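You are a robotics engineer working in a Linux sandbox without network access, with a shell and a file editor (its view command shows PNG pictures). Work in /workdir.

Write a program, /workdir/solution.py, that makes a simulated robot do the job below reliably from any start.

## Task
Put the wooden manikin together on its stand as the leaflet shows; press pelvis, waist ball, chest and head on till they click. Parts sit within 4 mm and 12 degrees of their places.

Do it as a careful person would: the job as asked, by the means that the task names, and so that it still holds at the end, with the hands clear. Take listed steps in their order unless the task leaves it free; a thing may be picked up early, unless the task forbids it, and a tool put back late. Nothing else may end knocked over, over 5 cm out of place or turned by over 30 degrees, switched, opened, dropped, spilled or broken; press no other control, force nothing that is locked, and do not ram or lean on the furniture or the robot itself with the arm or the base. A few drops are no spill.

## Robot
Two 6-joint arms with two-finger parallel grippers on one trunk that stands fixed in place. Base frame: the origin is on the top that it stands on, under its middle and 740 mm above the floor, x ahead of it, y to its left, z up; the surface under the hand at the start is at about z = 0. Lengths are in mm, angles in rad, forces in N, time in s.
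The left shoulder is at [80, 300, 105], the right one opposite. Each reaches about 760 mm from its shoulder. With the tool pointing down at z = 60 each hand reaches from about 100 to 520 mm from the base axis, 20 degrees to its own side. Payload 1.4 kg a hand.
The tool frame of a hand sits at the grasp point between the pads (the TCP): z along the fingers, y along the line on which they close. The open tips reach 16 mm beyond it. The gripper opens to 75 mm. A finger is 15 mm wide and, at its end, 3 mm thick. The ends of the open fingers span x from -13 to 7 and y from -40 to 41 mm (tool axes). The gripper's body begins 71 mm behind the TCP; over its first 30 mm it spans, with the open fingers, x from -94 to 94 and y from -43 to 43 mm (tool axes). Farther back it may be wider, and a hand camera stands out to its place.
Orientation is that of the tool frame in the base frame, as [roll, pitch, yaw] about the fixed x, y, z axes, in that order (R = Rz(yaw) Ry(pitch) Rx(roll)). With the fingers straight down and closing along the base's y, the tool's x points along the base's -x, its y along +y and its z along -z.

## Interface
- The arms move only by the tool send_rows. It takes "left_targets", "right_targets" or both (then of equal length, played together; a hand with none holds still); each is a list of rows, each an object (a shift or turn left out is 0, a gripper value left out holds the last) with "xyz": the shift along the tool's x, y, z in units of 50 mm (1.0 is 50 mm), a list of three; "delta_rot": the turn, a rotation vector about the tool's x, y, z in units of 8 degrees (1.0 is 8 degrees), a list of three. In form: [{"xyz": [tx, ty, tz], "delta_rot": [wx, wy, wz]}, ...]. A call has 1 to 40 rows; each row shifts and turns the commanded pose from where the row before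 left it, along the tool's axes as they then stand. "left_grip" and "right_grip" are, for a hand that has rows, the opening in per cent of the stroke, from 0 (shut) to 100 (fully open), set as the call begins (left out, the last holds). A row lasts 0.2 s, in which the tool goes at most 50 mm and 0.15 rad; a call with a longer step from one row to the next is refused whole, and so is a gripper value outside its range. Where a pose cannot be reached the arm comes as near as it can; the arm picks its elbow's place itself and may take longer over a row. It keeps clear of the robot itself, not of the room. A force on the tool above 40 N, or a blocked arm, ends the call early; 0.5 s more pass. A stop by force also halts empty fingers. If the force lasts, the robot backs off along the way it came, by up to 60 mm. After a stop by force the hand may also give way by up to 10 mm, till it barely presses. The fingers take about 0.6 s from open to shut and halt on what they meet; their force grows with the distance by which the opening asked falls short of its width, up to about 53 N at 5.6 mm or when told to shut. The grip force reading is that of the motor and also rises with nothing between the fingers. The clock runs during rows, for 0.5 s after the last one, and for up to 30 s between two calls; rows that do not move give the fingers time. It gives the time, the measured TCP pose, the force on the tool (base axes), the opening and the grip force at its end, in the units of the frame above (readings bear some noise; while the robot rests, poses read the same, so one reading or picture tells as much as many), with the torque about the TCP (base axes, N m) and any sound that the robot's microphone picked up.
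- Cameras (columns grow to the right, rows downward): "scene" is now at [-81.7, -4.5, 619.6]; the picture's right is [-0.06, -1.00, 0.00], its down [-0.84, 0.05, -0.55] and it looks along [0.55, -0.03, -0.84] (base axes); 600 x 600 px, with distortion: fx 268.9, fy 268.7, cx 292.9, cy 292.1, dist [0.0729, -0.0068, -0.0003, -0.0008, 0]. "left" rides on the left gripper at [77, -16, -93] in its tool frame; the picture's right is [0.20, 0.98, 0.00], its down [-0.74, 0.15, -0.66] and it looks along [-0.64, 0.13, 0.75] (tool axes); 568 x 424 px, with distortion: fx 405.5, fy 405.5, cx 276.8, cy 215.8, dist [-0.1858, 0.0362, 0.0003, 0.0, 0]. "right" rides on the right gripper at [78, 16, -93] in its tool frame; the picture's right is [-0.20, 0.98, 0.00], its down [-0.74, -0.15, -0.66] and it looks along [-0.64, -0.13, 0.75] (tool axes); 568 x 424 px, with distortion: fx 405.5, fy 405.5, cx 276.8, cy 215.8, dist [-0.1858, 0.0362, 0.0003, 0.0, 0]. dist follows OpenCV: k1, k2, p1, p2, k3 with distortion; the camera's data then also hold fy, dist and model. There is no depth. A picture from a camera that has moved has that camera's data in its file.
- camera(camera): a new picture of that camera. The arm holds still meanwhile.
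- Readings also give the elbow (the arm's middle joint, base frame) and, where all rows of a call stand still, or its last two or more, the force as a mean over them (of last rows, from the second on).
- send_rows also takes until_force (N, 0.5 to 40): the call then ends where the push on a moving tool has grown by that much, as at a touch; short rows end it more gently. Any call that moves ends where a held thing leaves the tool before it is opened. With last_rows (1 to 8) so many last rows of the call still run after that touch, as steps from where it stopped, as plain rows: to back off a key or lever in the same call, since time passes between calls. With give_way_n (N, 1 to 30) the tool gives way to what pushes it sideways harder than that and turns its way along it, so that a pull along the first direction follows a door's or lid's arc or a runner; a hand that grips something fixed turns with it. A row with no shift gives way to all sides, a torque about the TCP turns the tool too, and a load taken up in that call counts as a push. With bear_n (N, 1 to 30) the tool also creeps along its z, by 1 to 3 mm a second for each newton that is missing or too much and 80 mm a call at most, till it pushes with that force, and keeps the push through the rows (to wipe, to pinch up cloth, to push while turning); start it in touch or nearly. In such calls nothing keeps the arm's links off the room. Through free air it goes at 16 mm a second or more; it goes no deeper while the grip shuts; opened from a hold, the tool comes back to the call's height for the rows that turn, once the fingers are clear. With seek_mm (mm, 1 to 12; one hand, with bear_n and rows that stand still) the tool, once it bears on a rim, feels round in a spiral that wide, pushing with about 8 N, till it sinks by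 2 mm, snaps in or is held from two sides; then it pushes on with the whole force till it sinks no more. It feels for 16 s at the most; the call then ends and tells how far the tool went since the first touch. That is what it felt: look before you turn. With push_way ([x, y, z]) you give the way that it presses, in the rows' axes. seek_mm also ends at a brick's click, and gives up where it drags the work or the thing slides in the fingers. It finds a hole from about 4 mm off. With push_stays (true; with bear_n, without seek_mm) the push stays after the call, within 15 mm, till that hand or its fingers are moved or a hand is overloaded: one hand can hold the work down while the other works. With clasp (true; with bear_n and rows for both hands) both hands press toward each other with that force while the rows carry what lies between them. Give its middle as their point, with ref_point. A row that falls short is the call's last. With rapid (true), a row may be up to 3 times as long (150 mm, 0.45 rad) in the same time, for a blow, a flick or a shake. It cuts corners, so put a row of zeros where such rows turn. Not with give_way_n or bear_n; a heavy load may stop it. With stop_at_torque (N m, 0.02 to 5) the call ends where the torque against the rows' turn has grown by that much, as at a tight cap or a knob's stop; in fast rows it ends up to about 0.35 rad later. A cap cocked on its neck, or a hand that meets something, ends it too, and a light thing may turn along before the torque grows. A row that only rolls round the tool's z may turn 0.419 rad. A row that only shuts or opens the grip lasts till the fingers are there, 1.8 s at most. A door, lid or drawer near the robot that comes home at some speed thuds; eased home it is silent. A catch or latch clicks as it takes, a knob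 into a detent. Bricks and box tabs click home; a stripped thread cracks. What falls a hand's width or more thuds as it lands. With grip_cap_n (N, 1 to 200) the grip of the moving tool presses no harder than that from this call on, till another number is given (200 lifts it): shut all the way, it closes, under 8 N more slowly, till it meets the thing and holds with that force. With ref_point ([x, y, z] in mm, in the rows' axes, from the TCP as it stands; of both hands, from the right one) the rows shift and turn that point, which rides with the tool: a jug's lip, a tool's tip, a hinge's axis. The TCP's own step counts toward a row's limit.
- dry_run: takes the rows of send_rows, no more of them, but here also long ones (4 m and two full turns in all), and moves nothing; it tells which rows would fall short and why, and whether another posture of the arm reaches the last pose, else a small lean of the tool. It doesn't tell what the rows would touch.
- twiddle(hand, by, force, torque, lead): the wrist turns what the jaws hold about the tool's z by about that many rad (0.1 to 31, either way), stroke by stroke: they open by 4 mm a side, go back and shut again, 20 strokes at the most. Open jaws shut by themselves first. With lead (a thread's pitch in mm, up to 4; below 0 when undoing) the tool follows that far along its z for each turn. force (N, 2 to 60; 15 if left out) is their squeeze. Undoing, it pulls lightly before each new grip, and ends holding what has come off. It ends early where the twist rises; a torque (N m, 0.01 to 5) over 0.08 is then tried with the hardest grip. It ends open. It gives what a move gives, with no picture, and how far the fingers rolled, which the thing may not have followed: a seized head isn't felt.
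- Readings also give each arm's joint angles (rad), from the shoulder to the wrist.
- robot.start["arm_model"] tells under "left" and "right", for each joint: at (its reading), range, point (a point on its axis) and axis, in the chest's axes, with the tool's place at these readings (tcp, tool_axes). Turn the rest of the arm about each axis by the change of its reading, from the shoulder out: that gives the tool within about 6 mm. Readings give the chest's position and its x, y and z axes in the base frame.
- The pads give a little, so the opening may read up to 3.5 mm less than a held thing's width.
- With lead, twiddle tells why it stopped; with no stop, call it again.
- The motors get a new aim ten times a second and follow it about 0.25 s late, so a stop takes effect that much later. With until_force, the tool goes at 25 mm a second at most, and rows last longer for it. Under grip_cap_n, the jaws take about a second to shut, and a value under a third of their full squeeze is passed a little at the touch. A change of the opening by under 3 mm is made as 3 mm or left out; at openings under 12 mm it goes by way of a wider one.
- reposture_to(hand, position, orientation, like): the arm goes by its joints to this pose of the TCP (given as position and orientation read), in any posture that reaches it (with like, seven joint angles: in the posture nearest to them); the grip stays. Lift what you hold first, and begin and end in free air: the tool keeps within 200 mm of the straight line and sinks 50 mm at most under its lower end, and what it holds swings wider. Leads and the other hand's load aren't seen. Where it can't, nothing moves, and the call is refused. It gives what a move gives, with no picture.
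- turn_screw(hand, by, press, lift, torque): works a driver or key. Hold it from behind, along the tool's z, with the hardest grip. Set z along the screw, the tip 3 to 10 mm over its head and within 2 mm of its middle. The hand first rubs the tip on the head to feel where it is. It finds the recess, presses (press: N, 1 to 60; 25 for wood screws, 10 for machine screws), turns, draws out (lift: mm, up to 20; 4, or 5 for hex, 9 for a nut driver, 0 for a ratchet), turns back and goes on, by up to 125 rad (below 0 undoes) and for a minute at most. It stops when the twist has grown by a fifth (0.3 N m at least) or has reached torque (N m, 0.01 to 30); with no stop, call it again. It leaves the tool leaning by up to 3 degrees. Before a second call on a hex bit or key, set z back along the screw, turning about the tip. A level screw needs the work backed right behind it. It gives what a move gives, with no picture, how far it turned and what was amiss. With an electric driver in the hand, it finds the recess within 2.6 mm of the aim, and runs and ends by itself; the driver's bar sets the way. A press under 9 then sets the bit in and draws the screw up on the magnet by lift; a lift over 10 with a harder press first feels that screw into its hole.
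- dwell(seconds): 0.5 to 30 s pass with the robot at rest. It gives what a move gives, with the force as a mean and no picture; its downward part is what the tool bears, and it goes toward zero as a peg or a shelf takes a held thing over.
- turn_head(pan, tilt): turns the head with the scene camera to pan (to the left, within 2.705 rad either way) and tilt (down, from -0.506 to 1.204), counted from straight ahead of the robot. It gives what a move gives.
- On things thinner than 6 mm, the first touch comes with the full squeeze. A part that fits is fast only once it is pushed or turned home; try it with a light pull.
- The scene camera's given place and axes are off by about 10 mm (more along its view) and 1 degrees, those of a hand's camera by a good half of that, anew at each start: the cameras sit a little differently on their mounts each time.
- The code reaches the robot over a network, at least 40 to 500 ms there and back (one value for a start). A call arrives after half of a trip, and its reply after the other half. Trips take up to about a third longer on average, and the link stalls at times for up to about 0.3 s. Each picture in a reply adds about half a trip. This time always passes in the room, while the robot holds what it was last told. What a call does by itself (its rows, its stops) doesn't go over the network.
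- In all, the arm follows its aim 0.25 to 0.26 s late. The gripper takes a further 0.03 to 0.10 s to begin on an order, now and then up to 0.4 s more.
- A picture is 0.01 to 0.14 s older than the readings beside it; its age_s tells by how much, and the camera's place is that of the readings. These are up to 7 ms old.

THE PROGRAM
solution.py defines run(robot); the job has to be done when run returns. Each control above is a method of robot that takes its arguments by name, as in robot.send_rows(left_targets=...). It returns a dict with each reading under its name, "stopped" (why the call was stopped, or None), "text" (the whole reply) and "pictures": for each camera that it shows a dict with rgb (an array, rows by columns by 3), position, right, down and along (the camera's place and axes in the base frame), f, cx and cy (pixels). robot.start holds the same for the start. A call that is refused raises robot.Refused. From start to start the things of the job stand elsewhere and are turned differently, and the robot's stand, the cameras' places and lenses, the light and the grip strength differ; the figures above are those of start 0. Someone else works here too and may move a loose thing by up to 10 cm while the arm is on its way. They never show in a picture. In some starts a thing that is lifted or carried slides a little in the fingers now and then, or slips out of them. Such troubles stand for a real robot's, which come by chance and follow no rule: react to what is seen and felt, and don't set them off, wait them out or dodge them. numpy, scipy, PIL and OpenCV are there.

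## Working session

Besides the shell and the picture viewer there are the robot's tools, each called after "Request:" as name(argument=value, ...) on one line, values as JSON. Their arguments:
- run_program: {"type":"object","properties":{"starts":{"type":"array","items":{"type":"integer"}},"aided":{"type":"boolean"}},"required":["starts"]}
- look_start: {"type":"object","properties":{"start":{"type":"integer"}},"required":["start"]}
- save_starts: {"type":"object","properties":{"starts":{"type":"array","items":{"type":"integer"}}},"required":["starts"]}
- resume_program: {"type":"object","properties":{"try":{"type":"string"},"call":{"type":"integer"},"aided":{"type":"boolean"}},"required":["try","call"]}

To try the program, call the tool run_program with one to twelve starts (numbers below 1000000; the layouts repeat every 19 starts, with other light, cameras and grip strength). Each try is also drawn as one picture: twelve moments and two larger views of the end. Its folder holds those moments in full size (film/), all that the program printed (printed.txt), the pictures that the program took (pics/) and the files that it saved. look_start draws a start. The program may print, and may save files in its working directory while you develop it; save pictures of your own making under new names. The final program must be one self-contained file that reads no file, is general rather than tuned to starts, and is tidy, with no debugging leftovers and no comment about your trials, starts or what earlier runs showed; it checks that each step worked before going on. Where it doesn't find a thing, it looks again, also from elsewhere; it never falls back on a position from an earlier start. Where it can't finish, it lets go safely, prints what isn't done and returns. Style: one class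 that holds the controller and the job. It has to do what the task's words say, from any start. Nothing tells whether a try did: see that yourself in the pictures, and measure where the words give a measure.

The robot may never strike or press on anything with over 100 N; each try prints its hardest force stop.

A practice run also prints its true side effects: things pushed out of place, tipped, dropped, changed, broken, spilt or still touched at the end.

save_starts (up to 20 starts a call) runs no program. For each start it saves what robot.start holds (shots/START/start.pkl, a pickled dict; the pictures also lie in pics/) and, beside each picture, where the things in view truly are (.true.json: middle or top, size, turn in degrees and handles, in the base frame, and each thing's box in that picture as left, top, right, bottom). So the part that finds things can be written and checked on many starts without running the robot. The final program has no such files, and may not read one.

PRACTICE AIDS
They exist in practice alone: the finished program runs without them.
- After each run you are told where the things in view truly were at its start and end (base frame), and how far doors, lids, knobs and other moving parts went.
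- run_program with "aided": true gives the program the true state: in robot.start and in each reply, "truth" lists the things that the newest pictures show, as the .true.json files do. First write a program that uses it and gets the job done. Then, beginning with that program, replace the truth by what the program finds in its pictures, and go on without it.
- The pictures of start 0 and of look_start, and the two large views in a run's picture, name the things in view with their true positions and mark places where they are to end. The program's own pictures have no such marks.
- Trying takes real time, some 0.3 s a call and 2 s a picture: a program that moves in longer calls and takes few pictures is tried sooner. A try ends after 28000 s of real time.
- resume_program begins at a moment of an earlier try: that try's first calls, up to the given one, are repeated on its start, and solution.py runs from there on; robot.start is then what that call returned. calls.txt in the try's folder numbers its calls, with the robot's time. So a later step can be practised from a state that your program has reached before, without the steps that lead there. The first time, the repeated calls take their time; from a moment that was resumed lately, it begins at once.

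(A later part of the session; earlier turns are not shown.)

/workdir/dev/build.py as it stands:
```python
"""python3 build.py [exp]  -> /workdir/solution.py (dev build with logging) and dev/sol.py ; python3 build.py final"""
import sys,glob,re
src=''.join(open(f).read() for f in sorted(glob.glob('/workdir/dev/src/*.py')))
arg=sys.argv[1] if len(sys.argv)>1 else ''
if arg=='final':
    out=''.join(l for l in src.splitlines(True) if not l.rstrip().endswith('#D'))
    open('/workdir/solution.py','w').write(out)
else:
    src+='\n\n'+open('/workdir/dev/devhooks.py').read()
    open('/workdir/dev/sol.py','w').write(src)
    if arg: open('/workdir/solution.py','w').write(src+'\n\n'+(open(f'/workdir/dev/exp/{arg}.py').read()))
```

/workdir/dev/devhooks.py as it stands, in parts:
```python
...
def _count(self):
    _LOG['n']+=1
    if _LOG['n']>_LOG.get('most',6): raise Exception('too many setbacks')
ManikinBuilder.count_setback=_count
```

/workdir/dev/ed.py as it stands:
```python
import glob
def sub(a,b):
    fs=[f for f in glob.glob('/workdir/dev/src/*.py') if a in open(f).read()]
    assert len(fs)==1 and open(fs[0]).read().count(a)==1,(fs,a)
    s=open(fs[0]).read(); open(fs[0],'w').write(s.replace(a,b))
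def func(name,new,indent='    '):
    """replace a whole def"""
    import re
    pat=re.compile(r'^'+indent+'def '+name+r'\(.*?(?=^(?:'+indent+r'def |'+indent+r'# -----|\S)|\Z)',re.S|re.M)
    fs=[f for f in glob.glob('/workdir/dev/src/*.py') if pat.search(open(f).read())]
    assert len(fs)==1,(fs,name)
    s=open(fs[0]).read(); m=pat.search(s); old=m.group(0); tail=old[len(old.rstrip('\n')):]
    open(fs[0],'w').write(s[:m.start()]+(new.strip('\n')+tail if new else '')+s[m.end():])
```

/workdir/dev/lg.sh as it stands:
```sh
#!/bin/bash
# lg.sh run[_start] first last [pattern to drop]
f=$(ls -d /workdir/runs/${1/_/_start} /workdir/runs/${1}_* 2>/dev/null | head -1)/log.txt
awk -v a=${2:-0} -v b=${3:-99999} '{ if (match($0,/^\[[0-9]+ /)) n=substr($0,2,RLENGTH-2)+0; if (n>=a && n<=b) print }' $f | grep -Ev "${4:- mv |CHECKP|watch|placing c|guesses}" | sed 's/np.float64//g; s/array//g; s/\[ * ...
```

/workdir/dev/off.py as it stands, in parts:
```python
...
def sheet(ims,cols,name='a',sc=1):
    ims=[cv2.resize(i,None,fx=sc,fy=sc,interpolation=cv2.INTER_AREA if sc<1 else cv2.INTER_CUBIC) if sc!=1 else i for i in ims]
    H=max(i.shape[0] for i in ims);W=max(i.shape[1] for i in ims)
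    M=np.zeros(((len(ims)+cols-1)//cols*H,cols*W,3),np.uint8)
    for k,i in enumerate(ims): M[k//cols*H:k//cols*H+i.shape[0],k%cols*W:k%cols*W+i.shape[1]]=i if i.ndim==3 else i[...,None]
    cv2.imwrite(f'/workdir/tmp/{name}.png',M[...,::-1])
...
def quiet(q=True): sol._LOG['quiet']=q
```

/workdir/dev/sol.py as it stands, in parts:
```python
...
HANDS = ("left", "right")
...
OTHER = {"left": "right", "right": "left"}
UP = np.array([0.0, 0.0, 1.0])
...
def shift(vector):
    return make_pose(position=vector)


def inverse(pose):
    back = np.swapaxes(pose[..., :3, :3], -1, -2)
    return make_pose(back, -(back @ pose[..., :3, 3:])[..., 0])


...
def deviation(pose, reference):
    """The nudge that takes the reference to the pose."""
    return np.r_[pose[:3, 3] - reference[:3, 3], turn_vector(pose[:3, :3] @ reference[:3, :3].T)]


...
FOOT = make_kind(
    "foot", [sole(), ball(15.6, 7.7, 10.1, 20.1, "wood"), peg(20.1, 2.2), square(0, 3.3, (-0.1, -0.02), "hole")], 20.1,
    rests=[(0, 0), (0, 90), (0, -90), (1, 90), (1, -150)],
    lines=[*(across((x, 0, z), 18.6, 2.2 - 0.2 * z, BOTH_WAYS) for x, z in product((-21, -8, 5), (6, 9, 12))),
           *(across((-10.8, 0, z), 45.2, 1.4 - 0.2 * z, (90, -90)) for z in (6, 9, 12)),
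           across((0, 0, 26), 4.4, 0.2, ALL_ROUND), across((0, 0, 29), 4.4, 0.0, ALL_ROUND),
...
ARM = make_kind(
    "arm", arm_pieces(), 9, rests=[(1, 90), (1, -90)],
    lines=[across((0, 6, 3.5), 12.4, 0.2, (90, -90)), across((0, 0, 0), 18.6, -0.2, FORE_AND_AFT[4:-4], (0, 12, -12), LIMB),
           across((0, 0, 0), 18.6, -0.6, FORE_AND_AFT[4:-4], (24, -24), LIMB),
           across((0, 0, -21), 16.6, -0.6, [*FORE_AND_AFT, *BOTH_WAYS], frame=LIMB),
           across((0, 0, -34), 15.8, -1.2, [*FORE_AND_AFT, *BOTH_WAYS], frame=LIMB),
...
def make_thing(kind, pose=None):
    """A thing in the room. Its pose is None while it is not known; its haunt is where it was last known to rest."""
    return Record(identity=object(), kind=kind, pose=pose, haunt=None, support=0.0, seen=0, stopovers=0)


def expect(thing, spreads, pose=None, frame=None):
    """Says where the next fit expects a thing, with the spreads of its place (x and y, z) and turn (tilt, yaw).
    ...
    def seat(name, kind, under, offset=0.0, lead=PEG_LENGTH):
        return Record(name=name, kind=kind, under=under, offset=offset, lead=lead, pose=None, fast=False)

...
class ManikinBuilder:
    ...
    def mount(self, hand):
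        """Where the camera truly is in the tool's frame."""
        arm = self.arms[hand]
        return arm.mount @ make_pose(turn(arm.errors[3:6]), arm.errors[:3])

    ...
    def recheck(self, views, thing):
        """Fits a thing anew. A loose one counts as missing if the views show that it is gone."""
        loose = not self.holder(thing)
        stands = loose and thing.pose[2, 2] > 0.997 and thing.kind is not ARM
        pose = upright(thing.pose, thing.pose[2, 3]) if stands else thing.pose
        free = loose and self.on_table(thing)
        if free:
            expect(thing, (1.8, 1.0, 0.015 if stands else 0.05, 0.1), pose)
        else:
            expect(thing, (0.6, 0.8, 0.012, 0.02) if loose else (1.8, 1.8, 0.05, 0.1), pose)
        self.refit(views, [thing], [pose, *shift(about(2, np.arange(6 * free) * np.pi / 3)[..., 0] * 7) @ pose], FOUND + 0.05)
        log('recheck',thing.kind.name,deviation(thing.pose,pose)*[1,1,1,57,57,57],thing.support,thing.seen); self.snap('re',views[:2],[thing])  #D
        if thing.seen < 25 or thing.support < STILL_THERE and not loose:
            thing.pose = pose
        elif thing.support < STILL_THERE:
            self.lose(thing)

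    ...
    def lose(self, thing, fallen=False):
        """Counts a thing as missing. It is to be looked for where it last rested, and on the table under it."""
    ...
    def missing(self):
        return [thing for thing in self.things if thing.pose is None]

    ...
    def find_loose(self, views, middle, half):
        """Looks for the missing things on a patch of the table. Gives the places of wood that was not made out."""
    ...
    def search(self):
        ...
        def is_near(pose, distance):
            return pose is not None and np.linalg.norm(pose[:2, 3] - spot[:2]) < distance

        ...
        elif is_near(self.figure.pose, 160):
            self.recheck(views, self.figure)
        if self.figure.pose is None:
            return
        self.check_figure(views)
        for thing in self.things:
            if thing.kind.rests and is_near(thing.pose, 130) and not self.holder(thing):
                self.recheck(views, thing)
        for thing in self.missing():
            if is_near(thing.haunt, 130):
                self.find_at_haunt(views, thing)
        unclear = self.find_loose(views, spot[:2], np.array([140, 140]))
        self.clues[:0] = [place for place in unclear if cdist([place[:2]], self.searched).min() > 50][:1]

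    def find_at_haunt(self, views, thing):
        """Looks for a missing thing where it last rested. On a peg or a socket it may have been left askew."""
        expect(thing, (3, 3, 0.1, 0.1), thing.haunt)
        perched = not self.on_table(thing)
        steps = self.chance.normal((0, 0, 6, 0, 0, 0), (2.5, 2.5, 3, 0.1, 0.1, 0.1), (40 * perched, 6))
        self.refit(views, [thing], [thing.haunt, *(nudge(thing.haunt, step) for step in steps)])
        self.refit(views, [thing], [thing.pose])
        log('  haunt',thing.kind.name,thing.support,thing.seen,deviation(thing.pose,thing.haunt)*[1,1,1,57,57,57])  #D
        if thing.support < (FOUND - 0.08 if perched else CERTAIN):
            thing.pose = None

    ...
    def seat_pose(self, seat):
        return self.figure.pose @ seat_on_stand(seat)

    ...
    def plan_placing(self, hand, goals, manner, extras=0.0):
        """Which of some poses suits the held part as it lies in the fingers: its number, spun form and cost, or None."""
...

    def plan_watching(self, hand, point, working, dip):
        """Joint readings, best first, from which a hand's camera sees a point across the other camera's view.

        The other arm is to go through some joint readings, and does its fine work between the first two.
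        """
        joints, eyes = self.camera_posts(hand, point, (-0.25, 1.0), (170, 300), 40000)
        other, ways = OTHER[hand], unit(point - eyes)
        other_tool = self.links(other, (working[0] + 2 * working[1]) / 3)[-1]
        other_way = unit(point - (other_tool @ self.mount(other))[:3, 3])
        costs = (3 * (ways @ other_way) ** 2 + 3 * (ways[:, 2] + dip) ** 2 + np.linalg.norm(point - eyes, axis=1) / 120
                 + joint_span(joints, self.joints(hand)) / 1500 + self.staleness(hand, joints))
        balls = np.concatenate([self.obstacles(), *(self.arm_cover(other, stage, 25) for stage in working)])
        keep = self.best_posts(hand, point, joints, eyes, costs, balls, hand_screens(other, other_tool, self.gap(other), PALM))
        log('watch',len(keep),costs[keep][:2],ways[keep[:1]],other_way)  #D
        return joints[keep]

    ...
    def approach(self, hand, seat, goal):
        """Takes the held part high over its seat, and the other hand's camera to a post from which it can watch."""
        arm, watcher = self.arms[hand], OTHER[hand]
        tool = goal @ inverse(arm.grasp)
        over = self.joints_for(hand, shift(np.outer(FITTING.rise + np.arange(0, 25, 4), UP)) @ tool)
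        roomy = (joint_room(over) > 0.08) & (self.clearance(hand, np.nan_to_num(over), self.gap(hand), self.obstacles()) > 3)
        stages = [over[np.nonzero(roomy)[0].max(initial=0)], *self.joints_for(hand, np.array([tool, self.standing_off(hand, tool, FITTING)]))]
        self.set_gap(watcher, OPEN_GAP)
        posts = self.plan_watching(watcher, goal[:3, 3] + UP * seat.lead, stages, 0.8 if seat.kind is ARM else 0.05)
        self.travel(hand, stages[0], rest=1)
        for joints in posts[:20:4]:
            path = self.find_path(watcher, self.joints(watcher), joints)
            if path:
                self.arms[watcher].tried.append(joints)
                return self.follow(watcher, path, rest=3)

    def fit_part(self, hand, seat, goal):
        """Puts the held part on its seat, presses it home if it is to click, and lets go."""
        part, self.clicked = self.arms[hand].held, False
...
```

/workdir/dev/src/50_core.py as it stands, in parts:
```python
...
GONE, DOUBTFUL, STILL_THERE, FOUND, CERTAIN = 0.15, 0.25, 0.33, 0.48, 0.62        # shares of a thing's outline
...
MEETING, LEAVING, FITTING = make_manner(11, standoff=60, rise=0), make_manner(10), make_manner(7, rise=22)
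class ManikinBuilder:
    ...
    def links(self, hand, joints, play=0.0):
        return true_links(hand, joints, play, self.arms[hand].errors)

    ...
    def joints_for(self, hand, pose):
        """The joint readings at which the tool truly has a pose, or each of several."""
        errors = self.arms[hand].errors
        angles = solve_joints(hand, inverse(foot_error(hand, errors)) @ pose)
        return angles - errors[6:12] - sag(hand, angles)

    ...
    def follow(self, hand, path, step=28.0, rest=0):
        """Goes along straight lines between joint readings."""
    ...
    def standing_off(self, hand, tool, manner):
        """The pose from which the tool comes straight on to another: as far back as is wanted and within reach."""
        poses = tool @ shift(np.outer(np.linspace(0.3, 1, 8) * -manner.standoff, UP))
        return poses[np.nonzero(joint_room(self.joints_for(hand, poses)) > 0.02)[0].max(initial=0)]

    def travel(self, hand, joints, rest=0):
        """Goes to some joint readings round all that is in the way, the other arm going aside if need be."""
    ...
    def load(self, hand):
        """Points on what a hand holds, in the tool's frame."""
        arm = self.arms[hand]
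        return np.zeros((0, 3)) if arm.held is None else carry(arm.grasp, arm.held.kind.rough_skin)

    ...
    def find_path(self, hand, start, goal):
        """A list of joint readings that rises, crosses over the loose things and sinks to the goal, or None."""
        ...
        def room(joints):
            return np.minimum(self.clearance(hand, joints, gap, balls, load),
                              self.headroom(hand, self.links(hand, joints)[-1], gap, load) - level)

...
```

```bash
cd /workdir/dev; W=170 ./lg.sh 048_52 320 358 'CHECKP|watch| mv '; W=170 ./lg.sh 048_55 56 141 'CHECKP|guesses| mv |down|miss|in hand'; cat > t57.py <<'EOF'
from off import *
sheet([cv2.imread(f)[...,::-1] for f in sorted(glob.glob('/workdir/runs/048_start52/s_03[2-5]*_re.jpg')) if cv2.imread(f).shape[1]==400],3)
EOF
./r t57.py
```

```text
[320 1040s] LEFT right thigh [0.7 -0.34 -0.2 0.08 -0.09 0. ] 0.65 231 False
[320 1042s] seats []
[320 1043s] PLAN pelvis left fit 15 2.59 [392.23 62.15 8.83] 62.2 [-5.35 0. 18.95] [0.67 0. -0.74]
[322 1049s] guesses [0.36 0.31 0.16 0.15 0.17 0.16 0.32]
[322 1049s] recheck pelvis [0.93 -1.5 0.01 0.14 0.3 0.36] 0.32 140
[335 1079s] search [393.27 60.6 0. ] 6
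[335 1080s] recheck stand [0.02 0.01 -0.3 0.17 0.18 1.49] 0.69 1914
[335 1080s] seats []
[335 1080s] recheck chest [-0.26 0.11 0.09 0.2 0.55 -0.08] 0.83 311
[335 1080s] haunt pelvis 0.69 372 [-1.1 1.27 0.48 -0.01 -0.22 -0.99]
[335 1082s] PLAN pelvis right fit 15 2.63 [392.06 61.92 9.32] 62.2 [-5.35 0. 18.95] [0.67 0. -0.74]
[339 1096s] guesses [0.29 0.2 0.11 0.13 0.18 0.13 0.09]
[339 1096s] recheck pelvis [0.69 0.11 -0.85 0.34 0.29 0.27] 0.25 143
[351 1128s] search [392.85 61.9 0. ] 6
[351 1129s] recheck stand [0.1 -0.07 0.02 0.07 0.14 -0.1 ] 0.7 1514
[351 1129s] seats []
[351 1129s] recheck chest [0.07 -0.67 0.22 0.23 -0.44 0.15] 0.85 306
[351 1129s] haunt pelvis 0.68 379 [-0.09 -0.27 0.66 -0.21 -0.44 0.11]
[351 1133s] PLAN pelvis left put down 15 4.38 [392.65 61.75 9.13] 62.2 [-1.66 0. 20.83] [0.21 0. -0.98]
[354 1142s] guesses [0.52 0.46 0.46 0.48 0.47 0.48 0.47]
[354 1142s] recheck pelvis [0.09 -0.38 -0.49 -0.24 -0.39 0.64] 0.48 143
[357 1144s] close 0.33 179 [0. 0. 0. 0. 0. 0.] [0.09 0.53 -1.87]
[56 106s] calib 3490 ((0.24339586820344356), (0.5625488484036719))
[56 111s] kit [('stand', ([272.1 , 11.58, 8.93]), (0.71)), ('post', ([361.51, 247.19, 7.54]), (0.54)), ('post', ([362.56, -212.98, 8.04]), (0.5)), ('arm', ([363.2 , 246.8
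[56 113s] kit ((0.24356984037352059), (0.5992443864989203)) [('stand', ([273.17, 11.64, 8.99]), (0.71)), ('post', ([362.38, 246.94, 9. ]), (0.53)), ('post', ([363.79, -21
[56 113s] [-1.06 4.01 10.68 -0.46 -0.01 0.28 -0.34 0.33 -0.5 3.53 -0.06 -1.06 0.95 0.06 -3.94 0.07 -0.88]
[56 113s] [-4.88 -3.02 -11.88 0.09 -0.33 0.18 0.35 0.14 -0.07 2.14 0.13 0.32 -1.12 -0.08 -2.59 -0.07 -0.79]
[56 138s] blob [389.1 -99.32] 11.49 chest 0.81 444
[56 146s] blob [113.1 44.68] 8.58 thigh 0.87 202
[56 158s] blob [113.1 -120.32] 8.03 pelvis 0.86 369
[56 165s] blob [203.1 122.68] 7.02 thigh 0.64 190
[56 184s] blob [254.1 221.68] 6.99 shin 0.62 159
[56 193s] blob [407.1 -21.32] 6.22 head 0.93 276
[56 215s] blob [170.1 26.68] 4.56 shin 0.61 201
[56 227s] blob [335.1 -129.32] 4.43 waist ball 0.76 226
[56 244s] blob [404.1 110.68] 3.0 foot 0.74 234
[56 248s] blob [473.1 -147.32] 2.43 foot 0.08 267
[56 263s] blob [302.1 296.68] 2.4 foot 0.59 197
[56 303s] PLAN foot left fit 15 6.93 [410.44 113.13 9.45] 4.4 [-3.87 -2.24 39.05] [0.35 0.2 -0.91]
[59 320s] recheck foot [0.6 0.22 0.68 -0.61 0.62 -1.72] 0.78 71
[63 322s] close 0.67 63 [0.02 -0.28 0.18 -0.83 -0.88 -0.12] [-0.05 0.27 -0.97]
[66 327s] placing costs [inf 5.64] 5.64
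[66 330s] watch 0 [] [] [-0.06 -0.14 -0.99]
[87 373s] seated [0.77 0.04 1.2 ]
[92 378s] LEFT right foot [0.49 -0.07 0.33 -0.51 0.5 4.05] 0.64 49 False
[92 382s] seats []
[94 402s] recheck foot [-0.76 -0.47 0.81 0.19 -0.13 -1.74] 0.57 80
[97 404s] close 0.5 121 [-0.2 0.25 -0.07 -0.3 1.57 1.5 ] [0.4 0.07 0.06]
[100 418s] placing costs [inf inf inf inf] 5.92
[109 447s] recheck foot [-0.31 0.02 0.24 -0.02 0.15 -1.6 ] 0.49 81
[109 453s] PLAN foot right fit 15 7.6 [276.06 -260.27 9.24] 4.4 [-2.94 1.7 39.46] [0.27 -0.15 -0.95]
[113 467s] recheck foot [0.05 -1.85 0.33 0.94 -0.36 0.13] 0.72 67
[117 470s] close 0.69 67 [0.59 -0.05 0.12 -0.38 -1.02 2.03] [0.43 -0.47 0.61]
[120 475s] placing costs [6.16] 6.16
[121 479s] watch 0 [] [] [-0.17 0.22 -0.96]
[136 519s] seated [0.49 0.21 0.28]
[141 526s] LEFT left foot [0.42 0.71 -0.94 1.16 0.8 -3.86] 0.59 25 False
[141 527s] seats []
[141 561s] PLAN shin right fit 15 0.53 [254.48 222.79 8.52] 20.8 [-2.71 -3.01 37.94] [0.54 0.6 -0.59]
```

View /workdir/tmp/a.png

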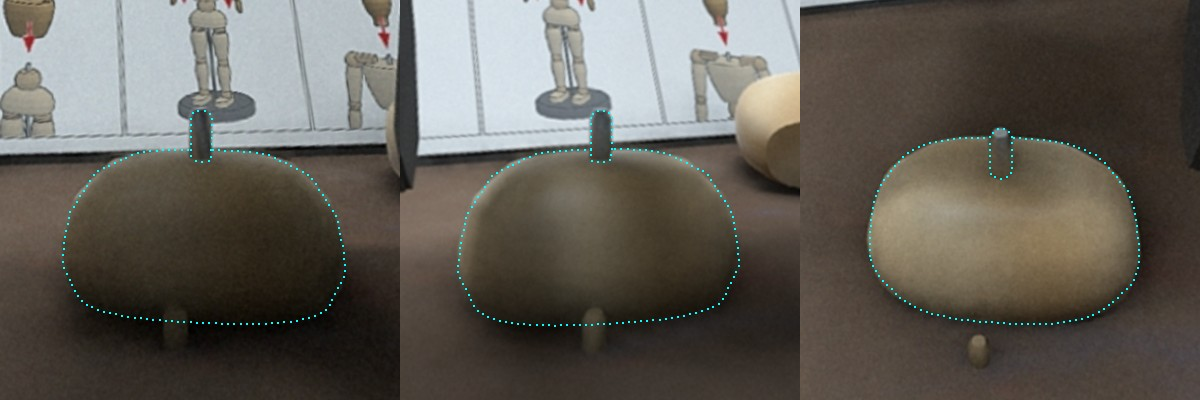

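```bash
cd /workdir/dev; cat > e1.py <<'EOF'
from ed import *
sub('''        if thing.seen < 25 or thing.support < STILL_THERE and not loose:
            thing.pose = pose
        elif thing.support < STILL_THERE:
            self.lose(thing)''','''        if thing.seen < 25 or thing.support < STILL_THERE:
            thing.pose = pose
        if loose and thing.seen >= 25 and thing.support < (GONE if thing.faint else STILL_THERE):
            self.lose(thing)''')
sub('''        if thing.support < (FOUND - 0.08 if perched else CERTAIN):
            thing.pose = None''','''        thing.faint = np.linalg.norm(deviation(thing.pose, thing.haunt)[:3]) < 3
        if thing.support < (FOUND - 0.08 if perched else CERTAIN):
            thing.pose = None''')
sub('''    """A thing in the room. Its pose is None while it is not known; its haunt is where it was last known to rest."""
    return Record(identity=object(), kind=kind, pose=pose, haunt=None,''','''    """A thing in the room. Its pose is None while it is not known; its haunt is where it was last known to rest.

    It counts as faint once it has been taken for gone though it had not moved.
    """
    return Record(identity=object(), kind=kind, pose=pose, haunt=None, faint=False,''')
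sub('''        thing.faint = np.linalg.norm(deviation(thing.pose, thing.haunt)[:3]) < 3
''','')
sub('''        for thing in self.missing():
            if is_near(thing.haunt, 130):
                self.find_at_haunt(views, thing)
        unclear = self.find_loose(views, spot[:2], np.array([140, 140]))
''','''        missed = [thing for thing in self.missing() if is_near(thing.haunt, 130)]
        for thing in missed:
            self.find_at_haunt(views, thing)
        unclear = self.find_loose(views, spot[:2], np.array([140, 140]))
        for thing in missed:
            thing.faint = thing.pose is not None and np.linalg.norm(deviation(thing.pose, thing.haunt)[:3]) < 3
''')
EOF
python3 e1.py; python3 build.py main; cat > t58.py <<'EOF'
from t30 import *
quiet(False)
for ck in ('0066','0120'):
  for far in (300,420):
    b,_=load(f'/workdir/runs/048_start55/ck_{ck}.pkl'); hand=next(h for h in HANDS if b.arms[h].held); arm=b.arms[hand]
    seats=[s for s in b.seats if s.pose is None and s.kind is FOOT]; f=b.plan_placing(hand,[b.seat_pose(s) for s in seats],FITTING); goal=f.pose
    tool = goal @ inverse(arm.grasp)
    over = b.joints_for(hand, shift(np.outer(FITTING.rise + np.arange(0, 25, 4), UP)) @ tool)
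    stages = [over[0], *b.joints_for(hand, np.array([tool, b.standing_off(hand, tool, FITTING)]))]
    cp=b.camera_posts; b.camera_posts=lambda h,p,d,_,n:cp(h,p,d,(170,far),n)
    print(hand,np.degrees(stages[1]).round(),far); q=b.plan_watching(OTHER[hand],goal[:3,3]+UP*8,stages,0.05)
    if len(q): print(np.linalg.norm((b.links(OTHER[hand],q[:5])[-1]@b.mount(OTHER[hand]))[:,:3,3]-goal[:3,3],axis=1))
EOF
./r t58.py; grep -c "watch 0" /workdir/runs/0[34][3789]_*/log.txt | grep -v ":0"
```

```text
placing costs [ inf 5.64] 5.64
left [ 73.  27.  91.  64. 113. -76.] 300
watch 0 [] [] [-0.06 -0.15 -0.99]
placing costs [ inf 5.64] 5.64
left [ 73.  27.  91.  64. 113. -76.] 420
watch 4 [3.25 3.72] [[ 0.09  0.97 -0.23]] [-0.06 -0.15 -0.99]
[344.56 407.56 373.4  297.83]
placing costs [6.16] 6.16
right [ 71.  32.  81.  68. 108. -76.] 300
watch 0 [] [] [-0.18  0.23 -0.96]
placing costs [6.16] 6.16
right [ 71.  32.  81.  68. 108. -76.] 420
watch 2 [3.96 4.19] [[ 0.16 -0.93 -0.33]] [-0.18  0.23 -0.96]
[421.36 394.19]
/workdir/runs/039_start48/log.txt:1
/workdir/runs/048_start55/log.txt:2
```

```bash
cd /workdir/dev; cat > e1.py <<'EOF'
from ed import *
sub('''        posts = self.plan_watching(watcher, goal[:3, 3] + UP * seat.lead, stages, 0.8 if seat.kind is ARM else 0.05)
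        self.travel(hand, stages[0], rest=1)
        for joints in posts[:20:4]:
            path = self.find_path(watcher, self.joints(watcher), joints)
            if path:
                self.arms[watcher].tried.append(joints)
                return self.follow(watcher, path, rest=3)
''','''        self.travel(hand, stages[0], rest=1)
        point, dip = goal[:3, 3] + UP * seat.lead, 0.8 if seat.kind is ARM else 0.05
        for distances in ((170, 300), (280, 420)):
            for joints in self.plan_watching(watcher, point, stages, dip, distances)[:20:4]:
                path = self.find_path(watcher, self.joints(watcher), joints)
                if path:
                    self.arms[watcher].tried.append(joints)
                    return self.follow(watcher, path, rest=3)
''')
sub('def plan_watching(self, hand, point, working, dip):','def plan_watching(self, hand, point, working, dip, distances):')
sub('(-0.25, 1.0), (170, 300), 40000)','(-0.25, 1.0), distances, 40000)')
EOF
python3 e1.py; sed -i "s/_LOG.get('most',6)/_LOG.get('most',14)/" devhooks.py; python3 build.py main; python3 -c "import sol"
```

```text
(no output)
```

Request:
run_program(starts=[97,60,61,62,63,64])

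```text
start 97: the program ran to its end; ended at 1458 s after 625 calls; force stops 0; side effects: none; picture: runs/049_start97/film.png
truly, at the start (base frame, mm): manikin foot middle [263.0, 306.0, 25.0], turned 36.0 degrees; manikin shin middle [194.0, -77.0, 44.0], turned -109.0 degrees; manikin thigh middle [98.0, 47.0, 37.0], turned -147.0 degrees; manikin foot middle [411.0, 57.0, 25.0], turned -29.0 degrees; manikin shin middle [178.0, 53.0, 44.0], turned 174.0 degrees; manikin thigh middle [204.0, 167.0, 46.0], turned 156.0 degrees; manikin arm middle [375.0, 261.0, 88.0], turned 90.0 degrees; manikin arm middle [375.0, -231.0, 88.0], turned -90.0 degrees; manikin pelvis middle [287.0, -107.0, 30.0], turned -72.0 degrees; manikin waist ball middle [146.0, -149.0, 17.0], turned -18.0 degrees; manikin chest middle [256.0, -250.0, 27.0], turned -43.0 degrees; manikin head middle [135.0, -271.0, 13.0], turned -149.0 degrees; folded orange t-shirt middle [285.0, 482.0, 31.0], turned -89.0 degrees; folded orange t-shirt middle [293.0, 487.0, 10.0], turned -91.0 degrees; white tray middle [320.0, -490.0, 13.0], turned -90.0 degrees; blue towel middle [279.0, -491.0, 27.0], its own corners [[326.0, -529.0, 7.0], [379.0, -424.0, 9.0], [221.0, -399.0, 7.0], [194.0, -583.0, 50.0]], 24% lying open
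truly, at the end (base frame, mm): manikin foot middle [274.0, -9.0, 43.0], turned -91.0 degrees; manikin shin middle [285.0, 29.0, 82.0], turned -105.0 degrees; manikin thigh middle [285.0, 29.0, 142.0], turned -129.0 degrees; manikin foot middle [274.0, 29.0, 43.0], turned -89.0 degrees; manikin shin middle [285.0, -9.0, 82.0], turned -159.0 degrees; manikin thigh middle [285.0, -9.0, 142.0], turned 179.0 degrees; manikin arm middle [283.0, 47.0, 215.0], turned 93.0 degrees; manikin arm middle [287.0, -27.0, 215.0], turned -87.0 degrees; manikin pelvis middle [285.0, 10.0, 188.0], turned -90.0 degrees; manikin waist ball middle [285.0, 10.0, 214.0], turned 64.0 degrees; manikin chest middle [285.0, 10.0, 251.0], turned 93.0 degrees; manikin head middle [285.0, 10.0, 296.0], turned 128.0 degrees; blue towel middle [279.0, -491.0, 27.0], its own corners [[326.0, -529.0, 7.0], [379.0, -424.0, 9.0], [221.0, -399.0, 7.0], [194.0, -583.0, 50.0]], 24% lying open; folded orange t-shirt middle [285.0, 482.0, 31.0], turned -89.0 degrees; white tray middle [320.0, -490.0, 13.0], turned -90.0 degrees; folded orange t-shirt middle [293.0, 487.0, 10.0], turned -91.0 degrees
Setback: the head is not to be seen
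Setback: the right arm stopped: out of reach
Setback: the right arm stopped: out of reach
Setback: the right arm stopped: out of reach
Setback: the right arm stopped: out of reach
Setback: the right arm stopped: out of reach
Setback: the right arm stopped: out of reach
Setback: the right arm stopped: out of reach
Setback: the right arm stopped: out of reach
Setback: the right arm stopped: out of reach
Setback: the right arm stopped: out of reach
The manikin is put together.

start 60: the program ran to its end; ended at 1209 s after 567 calls; force stops 0; side effects: none; picture: runs/049_start60/film.png
truly, at the start (base frame, mm): manikin foot middle [435.0, 82.0, 25.0], turned 119.0 degrees; manikin shin middle [404.0, -182.0, 44.0], turned -10.0 degrees; manikin thigh middle [173.0, 143.0, 13.0], turned 88.0 degrees; manikin foot middle [457.0, -68.0, 25.0], turned -67.0 degrees; manikin shin middle [130.0, -49.0, 35.0], turned -122.0 degrees; manikin thigh middle [346.0, 99.0, 46.0], turned -153.0 degrees; manikin arm middle [425.0, 211.0, 88.0], turned 90.0 degrees; manikin arm middle [425.0, -281.0, 88.0], turned -90.0 degrees; manikin pelvis middle [214.0, -40.0, 30.0], turned -89.0 degrees; manikin waist ball middle [168.0, -121.0, 12.0], turned -134.0 degrees; manikin chest middle [429.0, -3.0, 27.0], turned 88.0 degrees; manikin head middle [299.0, -258.0, 22.0], turned 174.0 degrees; folded orange t-shirt middle [335.0, 432.0, 31.0], turned -89.0 degrees; folded orange t-shirt middle [343.0, 437.0, 10.0], turned -91.0 degrees; blue towel middle [329.0, -541.0, 27.0], its own corners [[376.0, -579.0, 7.0], [429.0, -474.0, 9.0], [271.0, -449.0, 7.0], [244.0, -633.0, 50.0]], 24% lying open; manikin stand middle [335.0, -40.0, 94.0], turned -90.0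 degrees
truly, at the end (base frame, mm): manikin foot middle [324.0, -59.0, 43.0], turned -92.0 degrees; manikin shin middle [335.0, -21.0, 82.0], turned -76.0 degrees; manikin thigh middle [335.0, -21.0, 142.0], turned 163.0 degrees; manikin foot middle [324.0, -21.0, 43.0], turned -91.0 degrees; manikin shin middle [335.0, -59.0, 82.0], turned -75.0 degrees; manikin thigh middle [335.0, -59.0, 142.0], turned -92.0 degrees; manikin arm middle [334.0, -3.0, 215.0], turned 91.0 degrees; manikin arm middle [336.0, -77.0, 215.0], turned -89.0 degrees; manikin pelvis middle [335.0, -40.0, 188.0], turned -90.0 degrees; manikin waist ball middle [335.0, -40.0, 214.0], turned 77.0 degrees; manikin chest middle [335.0, -40.0, 251.0], turned 91.0 degrees; manikin head middle [335.0, -40.0, 296.0], turned -127.0 degrees; folded orange t-shirt middle [335.0, 432.0, 31.0], turned -89.0 degrees; folded orange t-shirt middle [343.0, 437.0, 10.0], turned -91.0 degrees; blue towel middle [329.0, -541.0, 27.0], its own corners [[376.0, -579.0, 7.0], [429.0, -474.0, 9.0], [271.0, -449.0, 7.0], [244.0, -633.0, 50.0]], 24% lying open; white tray middle [370.0, -540.0, 13.0], turned -90.0 degrees
Setback: the left arm stopped: out of reach
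Setback: the left arm stopped: out of reach
Setback: the left arm finds no clear way
Setback: the left arm finds no clear way
Setback: the left arm finds no clear way
The manikin is put together.

start 61: the program ran to its end; ended at 1339 s after 594 calls; force stops 0; side effects: none; picture: runs/049_start61/film.png
truly, at the start (base frame, mm): manikin foot middle [243.0, 145.0, 25.0], turned 88.0 degrees; manikin shin middle [160.0, -207.0, 35.0], turned 88.0 degrees; manikin thigh middle [253.0, -17.0, 46.0], turned 153.0 degrees; manikin foot middle [373.0, 103.0, 25.0], turned -105.0 degrees; manikin shin middle [175.0, -282.0, 35.0], turned -94.0 degrees; manikin thigh middle [406.0, 24.0, 46.0], turned 17.0 degrees; manikin arm middle [425.0, 111.0, 88.0], turned 90.0 degrees; manikin arm middle [425.0, -381.0, 88.0], turned -90.0 degrees; manikin pelvis middle [156.0, -99.0, 21.0], turned 38.0 degrees; manikin waist ball middle [86.0, -8.0, 17.0], turned -37.0 degrees; manikin chest middle [349.0, -301.0, 27.0], turned 156.0 degrees; folded orange t-shirt middle [335.0, 332.0, 31.0], turned -89.0 degrees; folded orange t-shirt middle [343.0, 337.0, 10.0], turned -91.0 degrees; manikin stand middle [335.0, -140.0, 94.0], turned -90.0 degrees; manikin kit board middle [460.0, -140.0, 72.0], turned -90.0 degrees; manikin leaflet middle [607.0, -140.0, 142.0], turned -90.0 degrees
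truly, at the end (base frame, mm): manikin foot middle [324.0, -159.0, 43.0], turned -91.0 degrees; manikin shin middle [335.0, -121.0, 82.0], turned 130.0 degrees; manikin thigh middle [335.0, -159.0, 142.0], turned -163.0 degrees; manikin foot middle [324.0, -121.0, 43.0], turned -90.0 degrees; manikin shin middle [335.0, -159.0, 82.0], turned -35.0 degrees; manikin thigh middle [335.0, -121.0, 142.0], turned -109.0 degrees; manikin arm middle [335.0, -103.0, 215.0], turned 91.0 degrees; manikin arm middle [336.0, -177.0, 215.0], turned -89.0 degrees; manikin pelvis middle [335.0, -140.0, 188.0], turned 91.0 degrees; manikin waist ball middle [335.0, -140.0, 214.0], turned 49.0 degrees; manikin chest middle [335.0, -140.0, 251.0], turned 91.0 degrees; manikin head middle [335.0, -140.0, 296.0], turned 147.0 degrees; folded orange t-shirt middle [335.0, 332.0, 31.0], turned -89.0 degrees; folded orange t-shirt middle [343.0, 337.0, 10.0], turned -91.0 degrees; brass corner middle [322.0, 563.0, 14.0], turned -90.0 degrees; brass corner middle [242.0, 563.0, 14.0], turned -90.0 degrees
The manikin is put together.

start 62: the program ran to its end; ended at 1308 s after 586 calls; force stops 0; side effects: none; picture: runs/049_start62/film.png
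truly, at the start (base frame, mm): manikin foot middle [416.0, 107.0, 25.0], turned -146.0 degrees; manikin shin middle [229.0, -195.0, 44.0], turned -85.0 degrees; manikin thigh middle [110.0, 58.0, 37.0], turned -8.0 degrees; manikin foot middle [448.0, -76.0, 25.0], turned -174.0 degrees; manikin shin middle [211.0, -30.0, 44.0], turned -115.0 degrees; manikin thigh middle [255.0, 145.0, 46.0], turned 126.0 degrees; manikin arm middle [425.0, 211.0, 88.0], turned 90.0 degrees; manikin arm middle [425.0, -281.0, 88.0], turned -90.0 degrees; manikin pelvis middle [408.0, -165.0, 30.0], turned 167.0 degrees; manikin waist ball middle [142.0, -14.0, 17.0], turned -83.0 degrees; manikin chest middle [320.0, -269.0, 27.0], turned 87.0 degrees; manikin head middle [411.0, -393.0, 13.0], turned 152.0 degrees; folded orange t-shirt middle [335.0, 432.0, 31.0], turned -89.0 degrees; folded orange t-shirt middle [343.0, 437.0, 10.0], turned -91.0 degrees; blue towel middle [329.0, -541.0, 27.0], its own corners [[376.0, -579.0, 7.0], [429.0, -474.0, 9.0], [271.0, -449.0, 7.0], [244.0, -633.0, 50.0]], 24% lying open; white tray middle [370.0, -540.0, 13.0], turned -90.0 degrees
truly, at the end (base frame, mm): manikin foot middle [325.0, -21.0, 43.0], turned -90.0 degrees; manikin shin middle [335.0, -59.0, 82.0], turned -69.0 degrees; manikin thigh middle [335.0, -59.0, 142.0], turned -22.0 degrees; manikin foot middle [324.0, -59.0, 43.0], turned -90.0 degrees; manikin shin middle [336.0, -21.0, 82.0], turned -124.0 degrees; manikin thigh middle [335.0, -22.0, 142.0], turned 17.0 degrees; manikin arm middle [336.0, -3.0, 215.0], turned 89.0 degrees; manikin arm middle [335.0, -77.0, 215.0], turned -91.0 degrees; manikin pelvis middle [335.0, -40.0, 188.0], turned 88.0 degrees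; manikin waist ball middle [335.0, -40.0, 214.0], turned -89.0 degrees; manikin chest middle [335.0, -40.0, 251.0], turned 89.0 degrees; manikin head middle [335.0, -40.0, 296.0], turned 113.0 degrees; folded orange t-shirt middle [335.0, 432.0, 31.0], turned -89.0 degrees; blue towel middle [329.0, -541.0, 27.0], its own corners [[376.0, -579.0, 7.0], [429.0, -474.0, 9.0], [271.0, -449.0, 7.0], [244.0, -633.0, 50.0]], 24% lying open; folded orange t-shirt middle [343.0, 437.0, 10.0], turned -91.0 degrees; white tray middle [370.0, -540.0, 13.0], turned -90.0 degrees
The manikin is put together.

start 63: the program ran to its end; ended at 1121 s after 537 calls; force stops 0; side effects: none; picture: runs/049_start63/film.png
truly, at the start (base frame, mm): manikin foot middle [284.0, 269.0, 25.0], turned -125.0 degrees; manikin shin middle [320.0, -128.0, 44.0], turned -176.0 degrees; manikin thigh middle [242.0, -98.0, 46.0], turned 171.0 degrees; manikin foot middle [219.0, 219.0, 25.0], turned -110.0 degrees; manikin shin middle [161.0, 120.0, 35.0], turned 67.0 degrees; manikin thigh middle [170.0, 45.0, 13.0], turned -95.0 degrees; manikin arm middle [425.0, 211.0, 88.0], turned 90.0 degrees; manikin arm middle [425.0, -281.0, 88.0], turned -90.0 degrees; manikin pelvis middle [132.0, -75.0, 21.0], turned -91.0 degrees; manikin waist ball middle [263.0, -188.0, 26.0], turned -160.0 degrees; manikin chest middle [459.0, 84.0, 27.0], turned 40.0 degrees; manikin head middle [446.0, -162.0, 22.0], turned 161.0 degrees; folded orange t-shirt middle [335.0, 432.0, 31.0], turned -89.0 degrees; folded orange t-shirt middle [343.0, 437.0, 10.0], turned -91.0 degrees; blue towel middle [329.0, -541.0, 27.0], its own corners [[376.0, -579.0, 7.0], [429.0, -474.0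, 9.0], [271.0, -449.0, 7.0], [244.0, -633.0, 50.0]], 24% lying open; manikin stand middle [335.0, -40.0, 94.0], turned -90.0 degrees
truly, at the end (base frame, mm): manikin foot middle [324.0, -21.0, 43.0], turned -90.0 degrees; manikin shin middle [335.0, -22.0, 82.0], turned 123.0 degrees; manikin thigh middle [335.0, -21.0, 142.0], turned 164.0 degrees; manikin foot middle [324.0, -59.0, 43.0], turned -91.0 degrees; manikin shin middle [335.0, -59.0, 82.0], turned 95.0 degrees; manikin thigh middle [335.0, -59.0, 142.0], turned -150.0 degrees; manikin arm middle [335.0, -3.0, 215.0], turned 90.0 degrees; manikin arm middle [335.0, -77.0, 215.0], turned -90.0 degrees; manikin pelvis middle [335.0, -40.0, 188.0], turned -90.0 degrees; manikin waist ball middle [335.0, -40.0, 214.0], turned 177.0 degrees; manikin chest middle [335.0, -40.0, 251.0], turned 90.0 degrees; manikin head middle [335.0, -40.0, 296.0], turned -149.0 degrees; folded orange t-shirt middle [335.0, 432.0, 31.0], turned -89.0 degrees; folded orange t-shirt middle [343.0, 437.0, 10.0], turned -91.0 degrees; blue towel middle [329.0, -541.0, 27.0], its own corners [[376.0, -579.0, 7.0], [429.0, -474.0, 9.0], [271.0, -449.0, 7.0], [244.0, -633.0, 50.0]], 24% lying open; white tray middle [370.0, -540.0, 13.0], turned -90.0 degrees
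The manikin is put together.

start 64: the program ran to its end; ended at 1116 s after 500 calls; force stops 0; side effects: none; picture: runs/049_start64/film.png
truly, at the start (base frame, mm): manikin foot middle [482.0, 209.0, 25.0], turned 107.0 degrees; manikin shin middle [232.0, -94.0, 44.0], turned -24.0 degrees; manikin thigh middle [117.0, -5.0, 37.0], turned 128.0 degrees; manikin foot middle [298.0, 260.0, 25.0], turned 35.0 degrees; manikin shin middle [389.0, 180.0, 44.0], turned 164.0 degrees; manikin thigh middle [164.0, -141.0, 13.0], turned -101.0 degrees; manikin arm middle [425.0, 211.0, 88.0], turned 90.0 degrees; manikin arm middle [425.0, -281.0, 88.0], turned -90.0 degrees; manikin pelvis middle [120.0, -156.0, 21.0], turned 129.0 degrees; manikin waist ball middle [351.0, 63.0, 26.0], turned 175.0 degrees; manikin chest middle [521.0, -297.0, 27.0], turned 20.0 degrees; manikin head middle [456.0, -409.0, 13.0], turned 127.0 degrees; folded orange t-shirt middle [335.0, 432.0, 31.0], turned -89.0 degrees; folded orange t-shirt middle [343.0, 437.0, 10.0], turned -91.0 degrees; blue towel middle [329.0, -541.0, 27.0], its own corners [[376.0, -579.0, 7.0], [429.0, -474.0, 9.0], [271.0, -449.0, 7.0], [244.0, -633.0, 50.0]], 24% lying open; manikin stand middle [335.0, -40.0, 94.0], turned -90.0 degrees
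truly, at the end (base frame, mm): manikin foot middle [325.0, -59.0, 43.0], turned -90.0 degrees; manikin shin middle [336.0, -59.0, 82.0], turned 64.0 degrees; manikin thigh middle [335.0, -21.0, 142.0], turned 117.0 degrees; manikin foot middle [324.0, -22.0, 43.0], turned -88.0 degrees; manikin shin middle [335.0, -21.0, 82.0], turned 49.0 degrees; manikin thigh middle [336.0, -59.0, 142.0], turned 164.0 degrees; manikin arm middle [333.0, -3.0, 215.0], turned 93.0 degrees; manikin arm middle [337.0, -77.0, 215.0], turned -87.0 degrees; manikin pelvis middle [335.0, -40.0, 188.0], turned 91.0 degrees; manikin waist ball middle [335.0, -40.0, 214.0], turned -108.0 degrees; manikin chest middle [335.0, -40.0, 251.0], turned 93.0 degrees; manikin head middle [336.0, -41.0, 296.0], turned -18.0 degrees; folded orange t-shirt middle [335.0, 432.0, 31.0], turned -89.0 degrees; folded orange t-shirt middle [343.0, 437.0, 10.0], turned -91.0 degrees; blue towel middle [329.0, -541.0, 27.0], its own corners [[376.0, -579.0, 7.0], [429.0, -474.0, 9.0], [271.0, -449.0, 7.0], [244.0, -633.0, 50.0]], 24% lying open; white tray middle [370.0, -540.0, 13.0], turned -90.0 degrees
The manikin is put together.
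```

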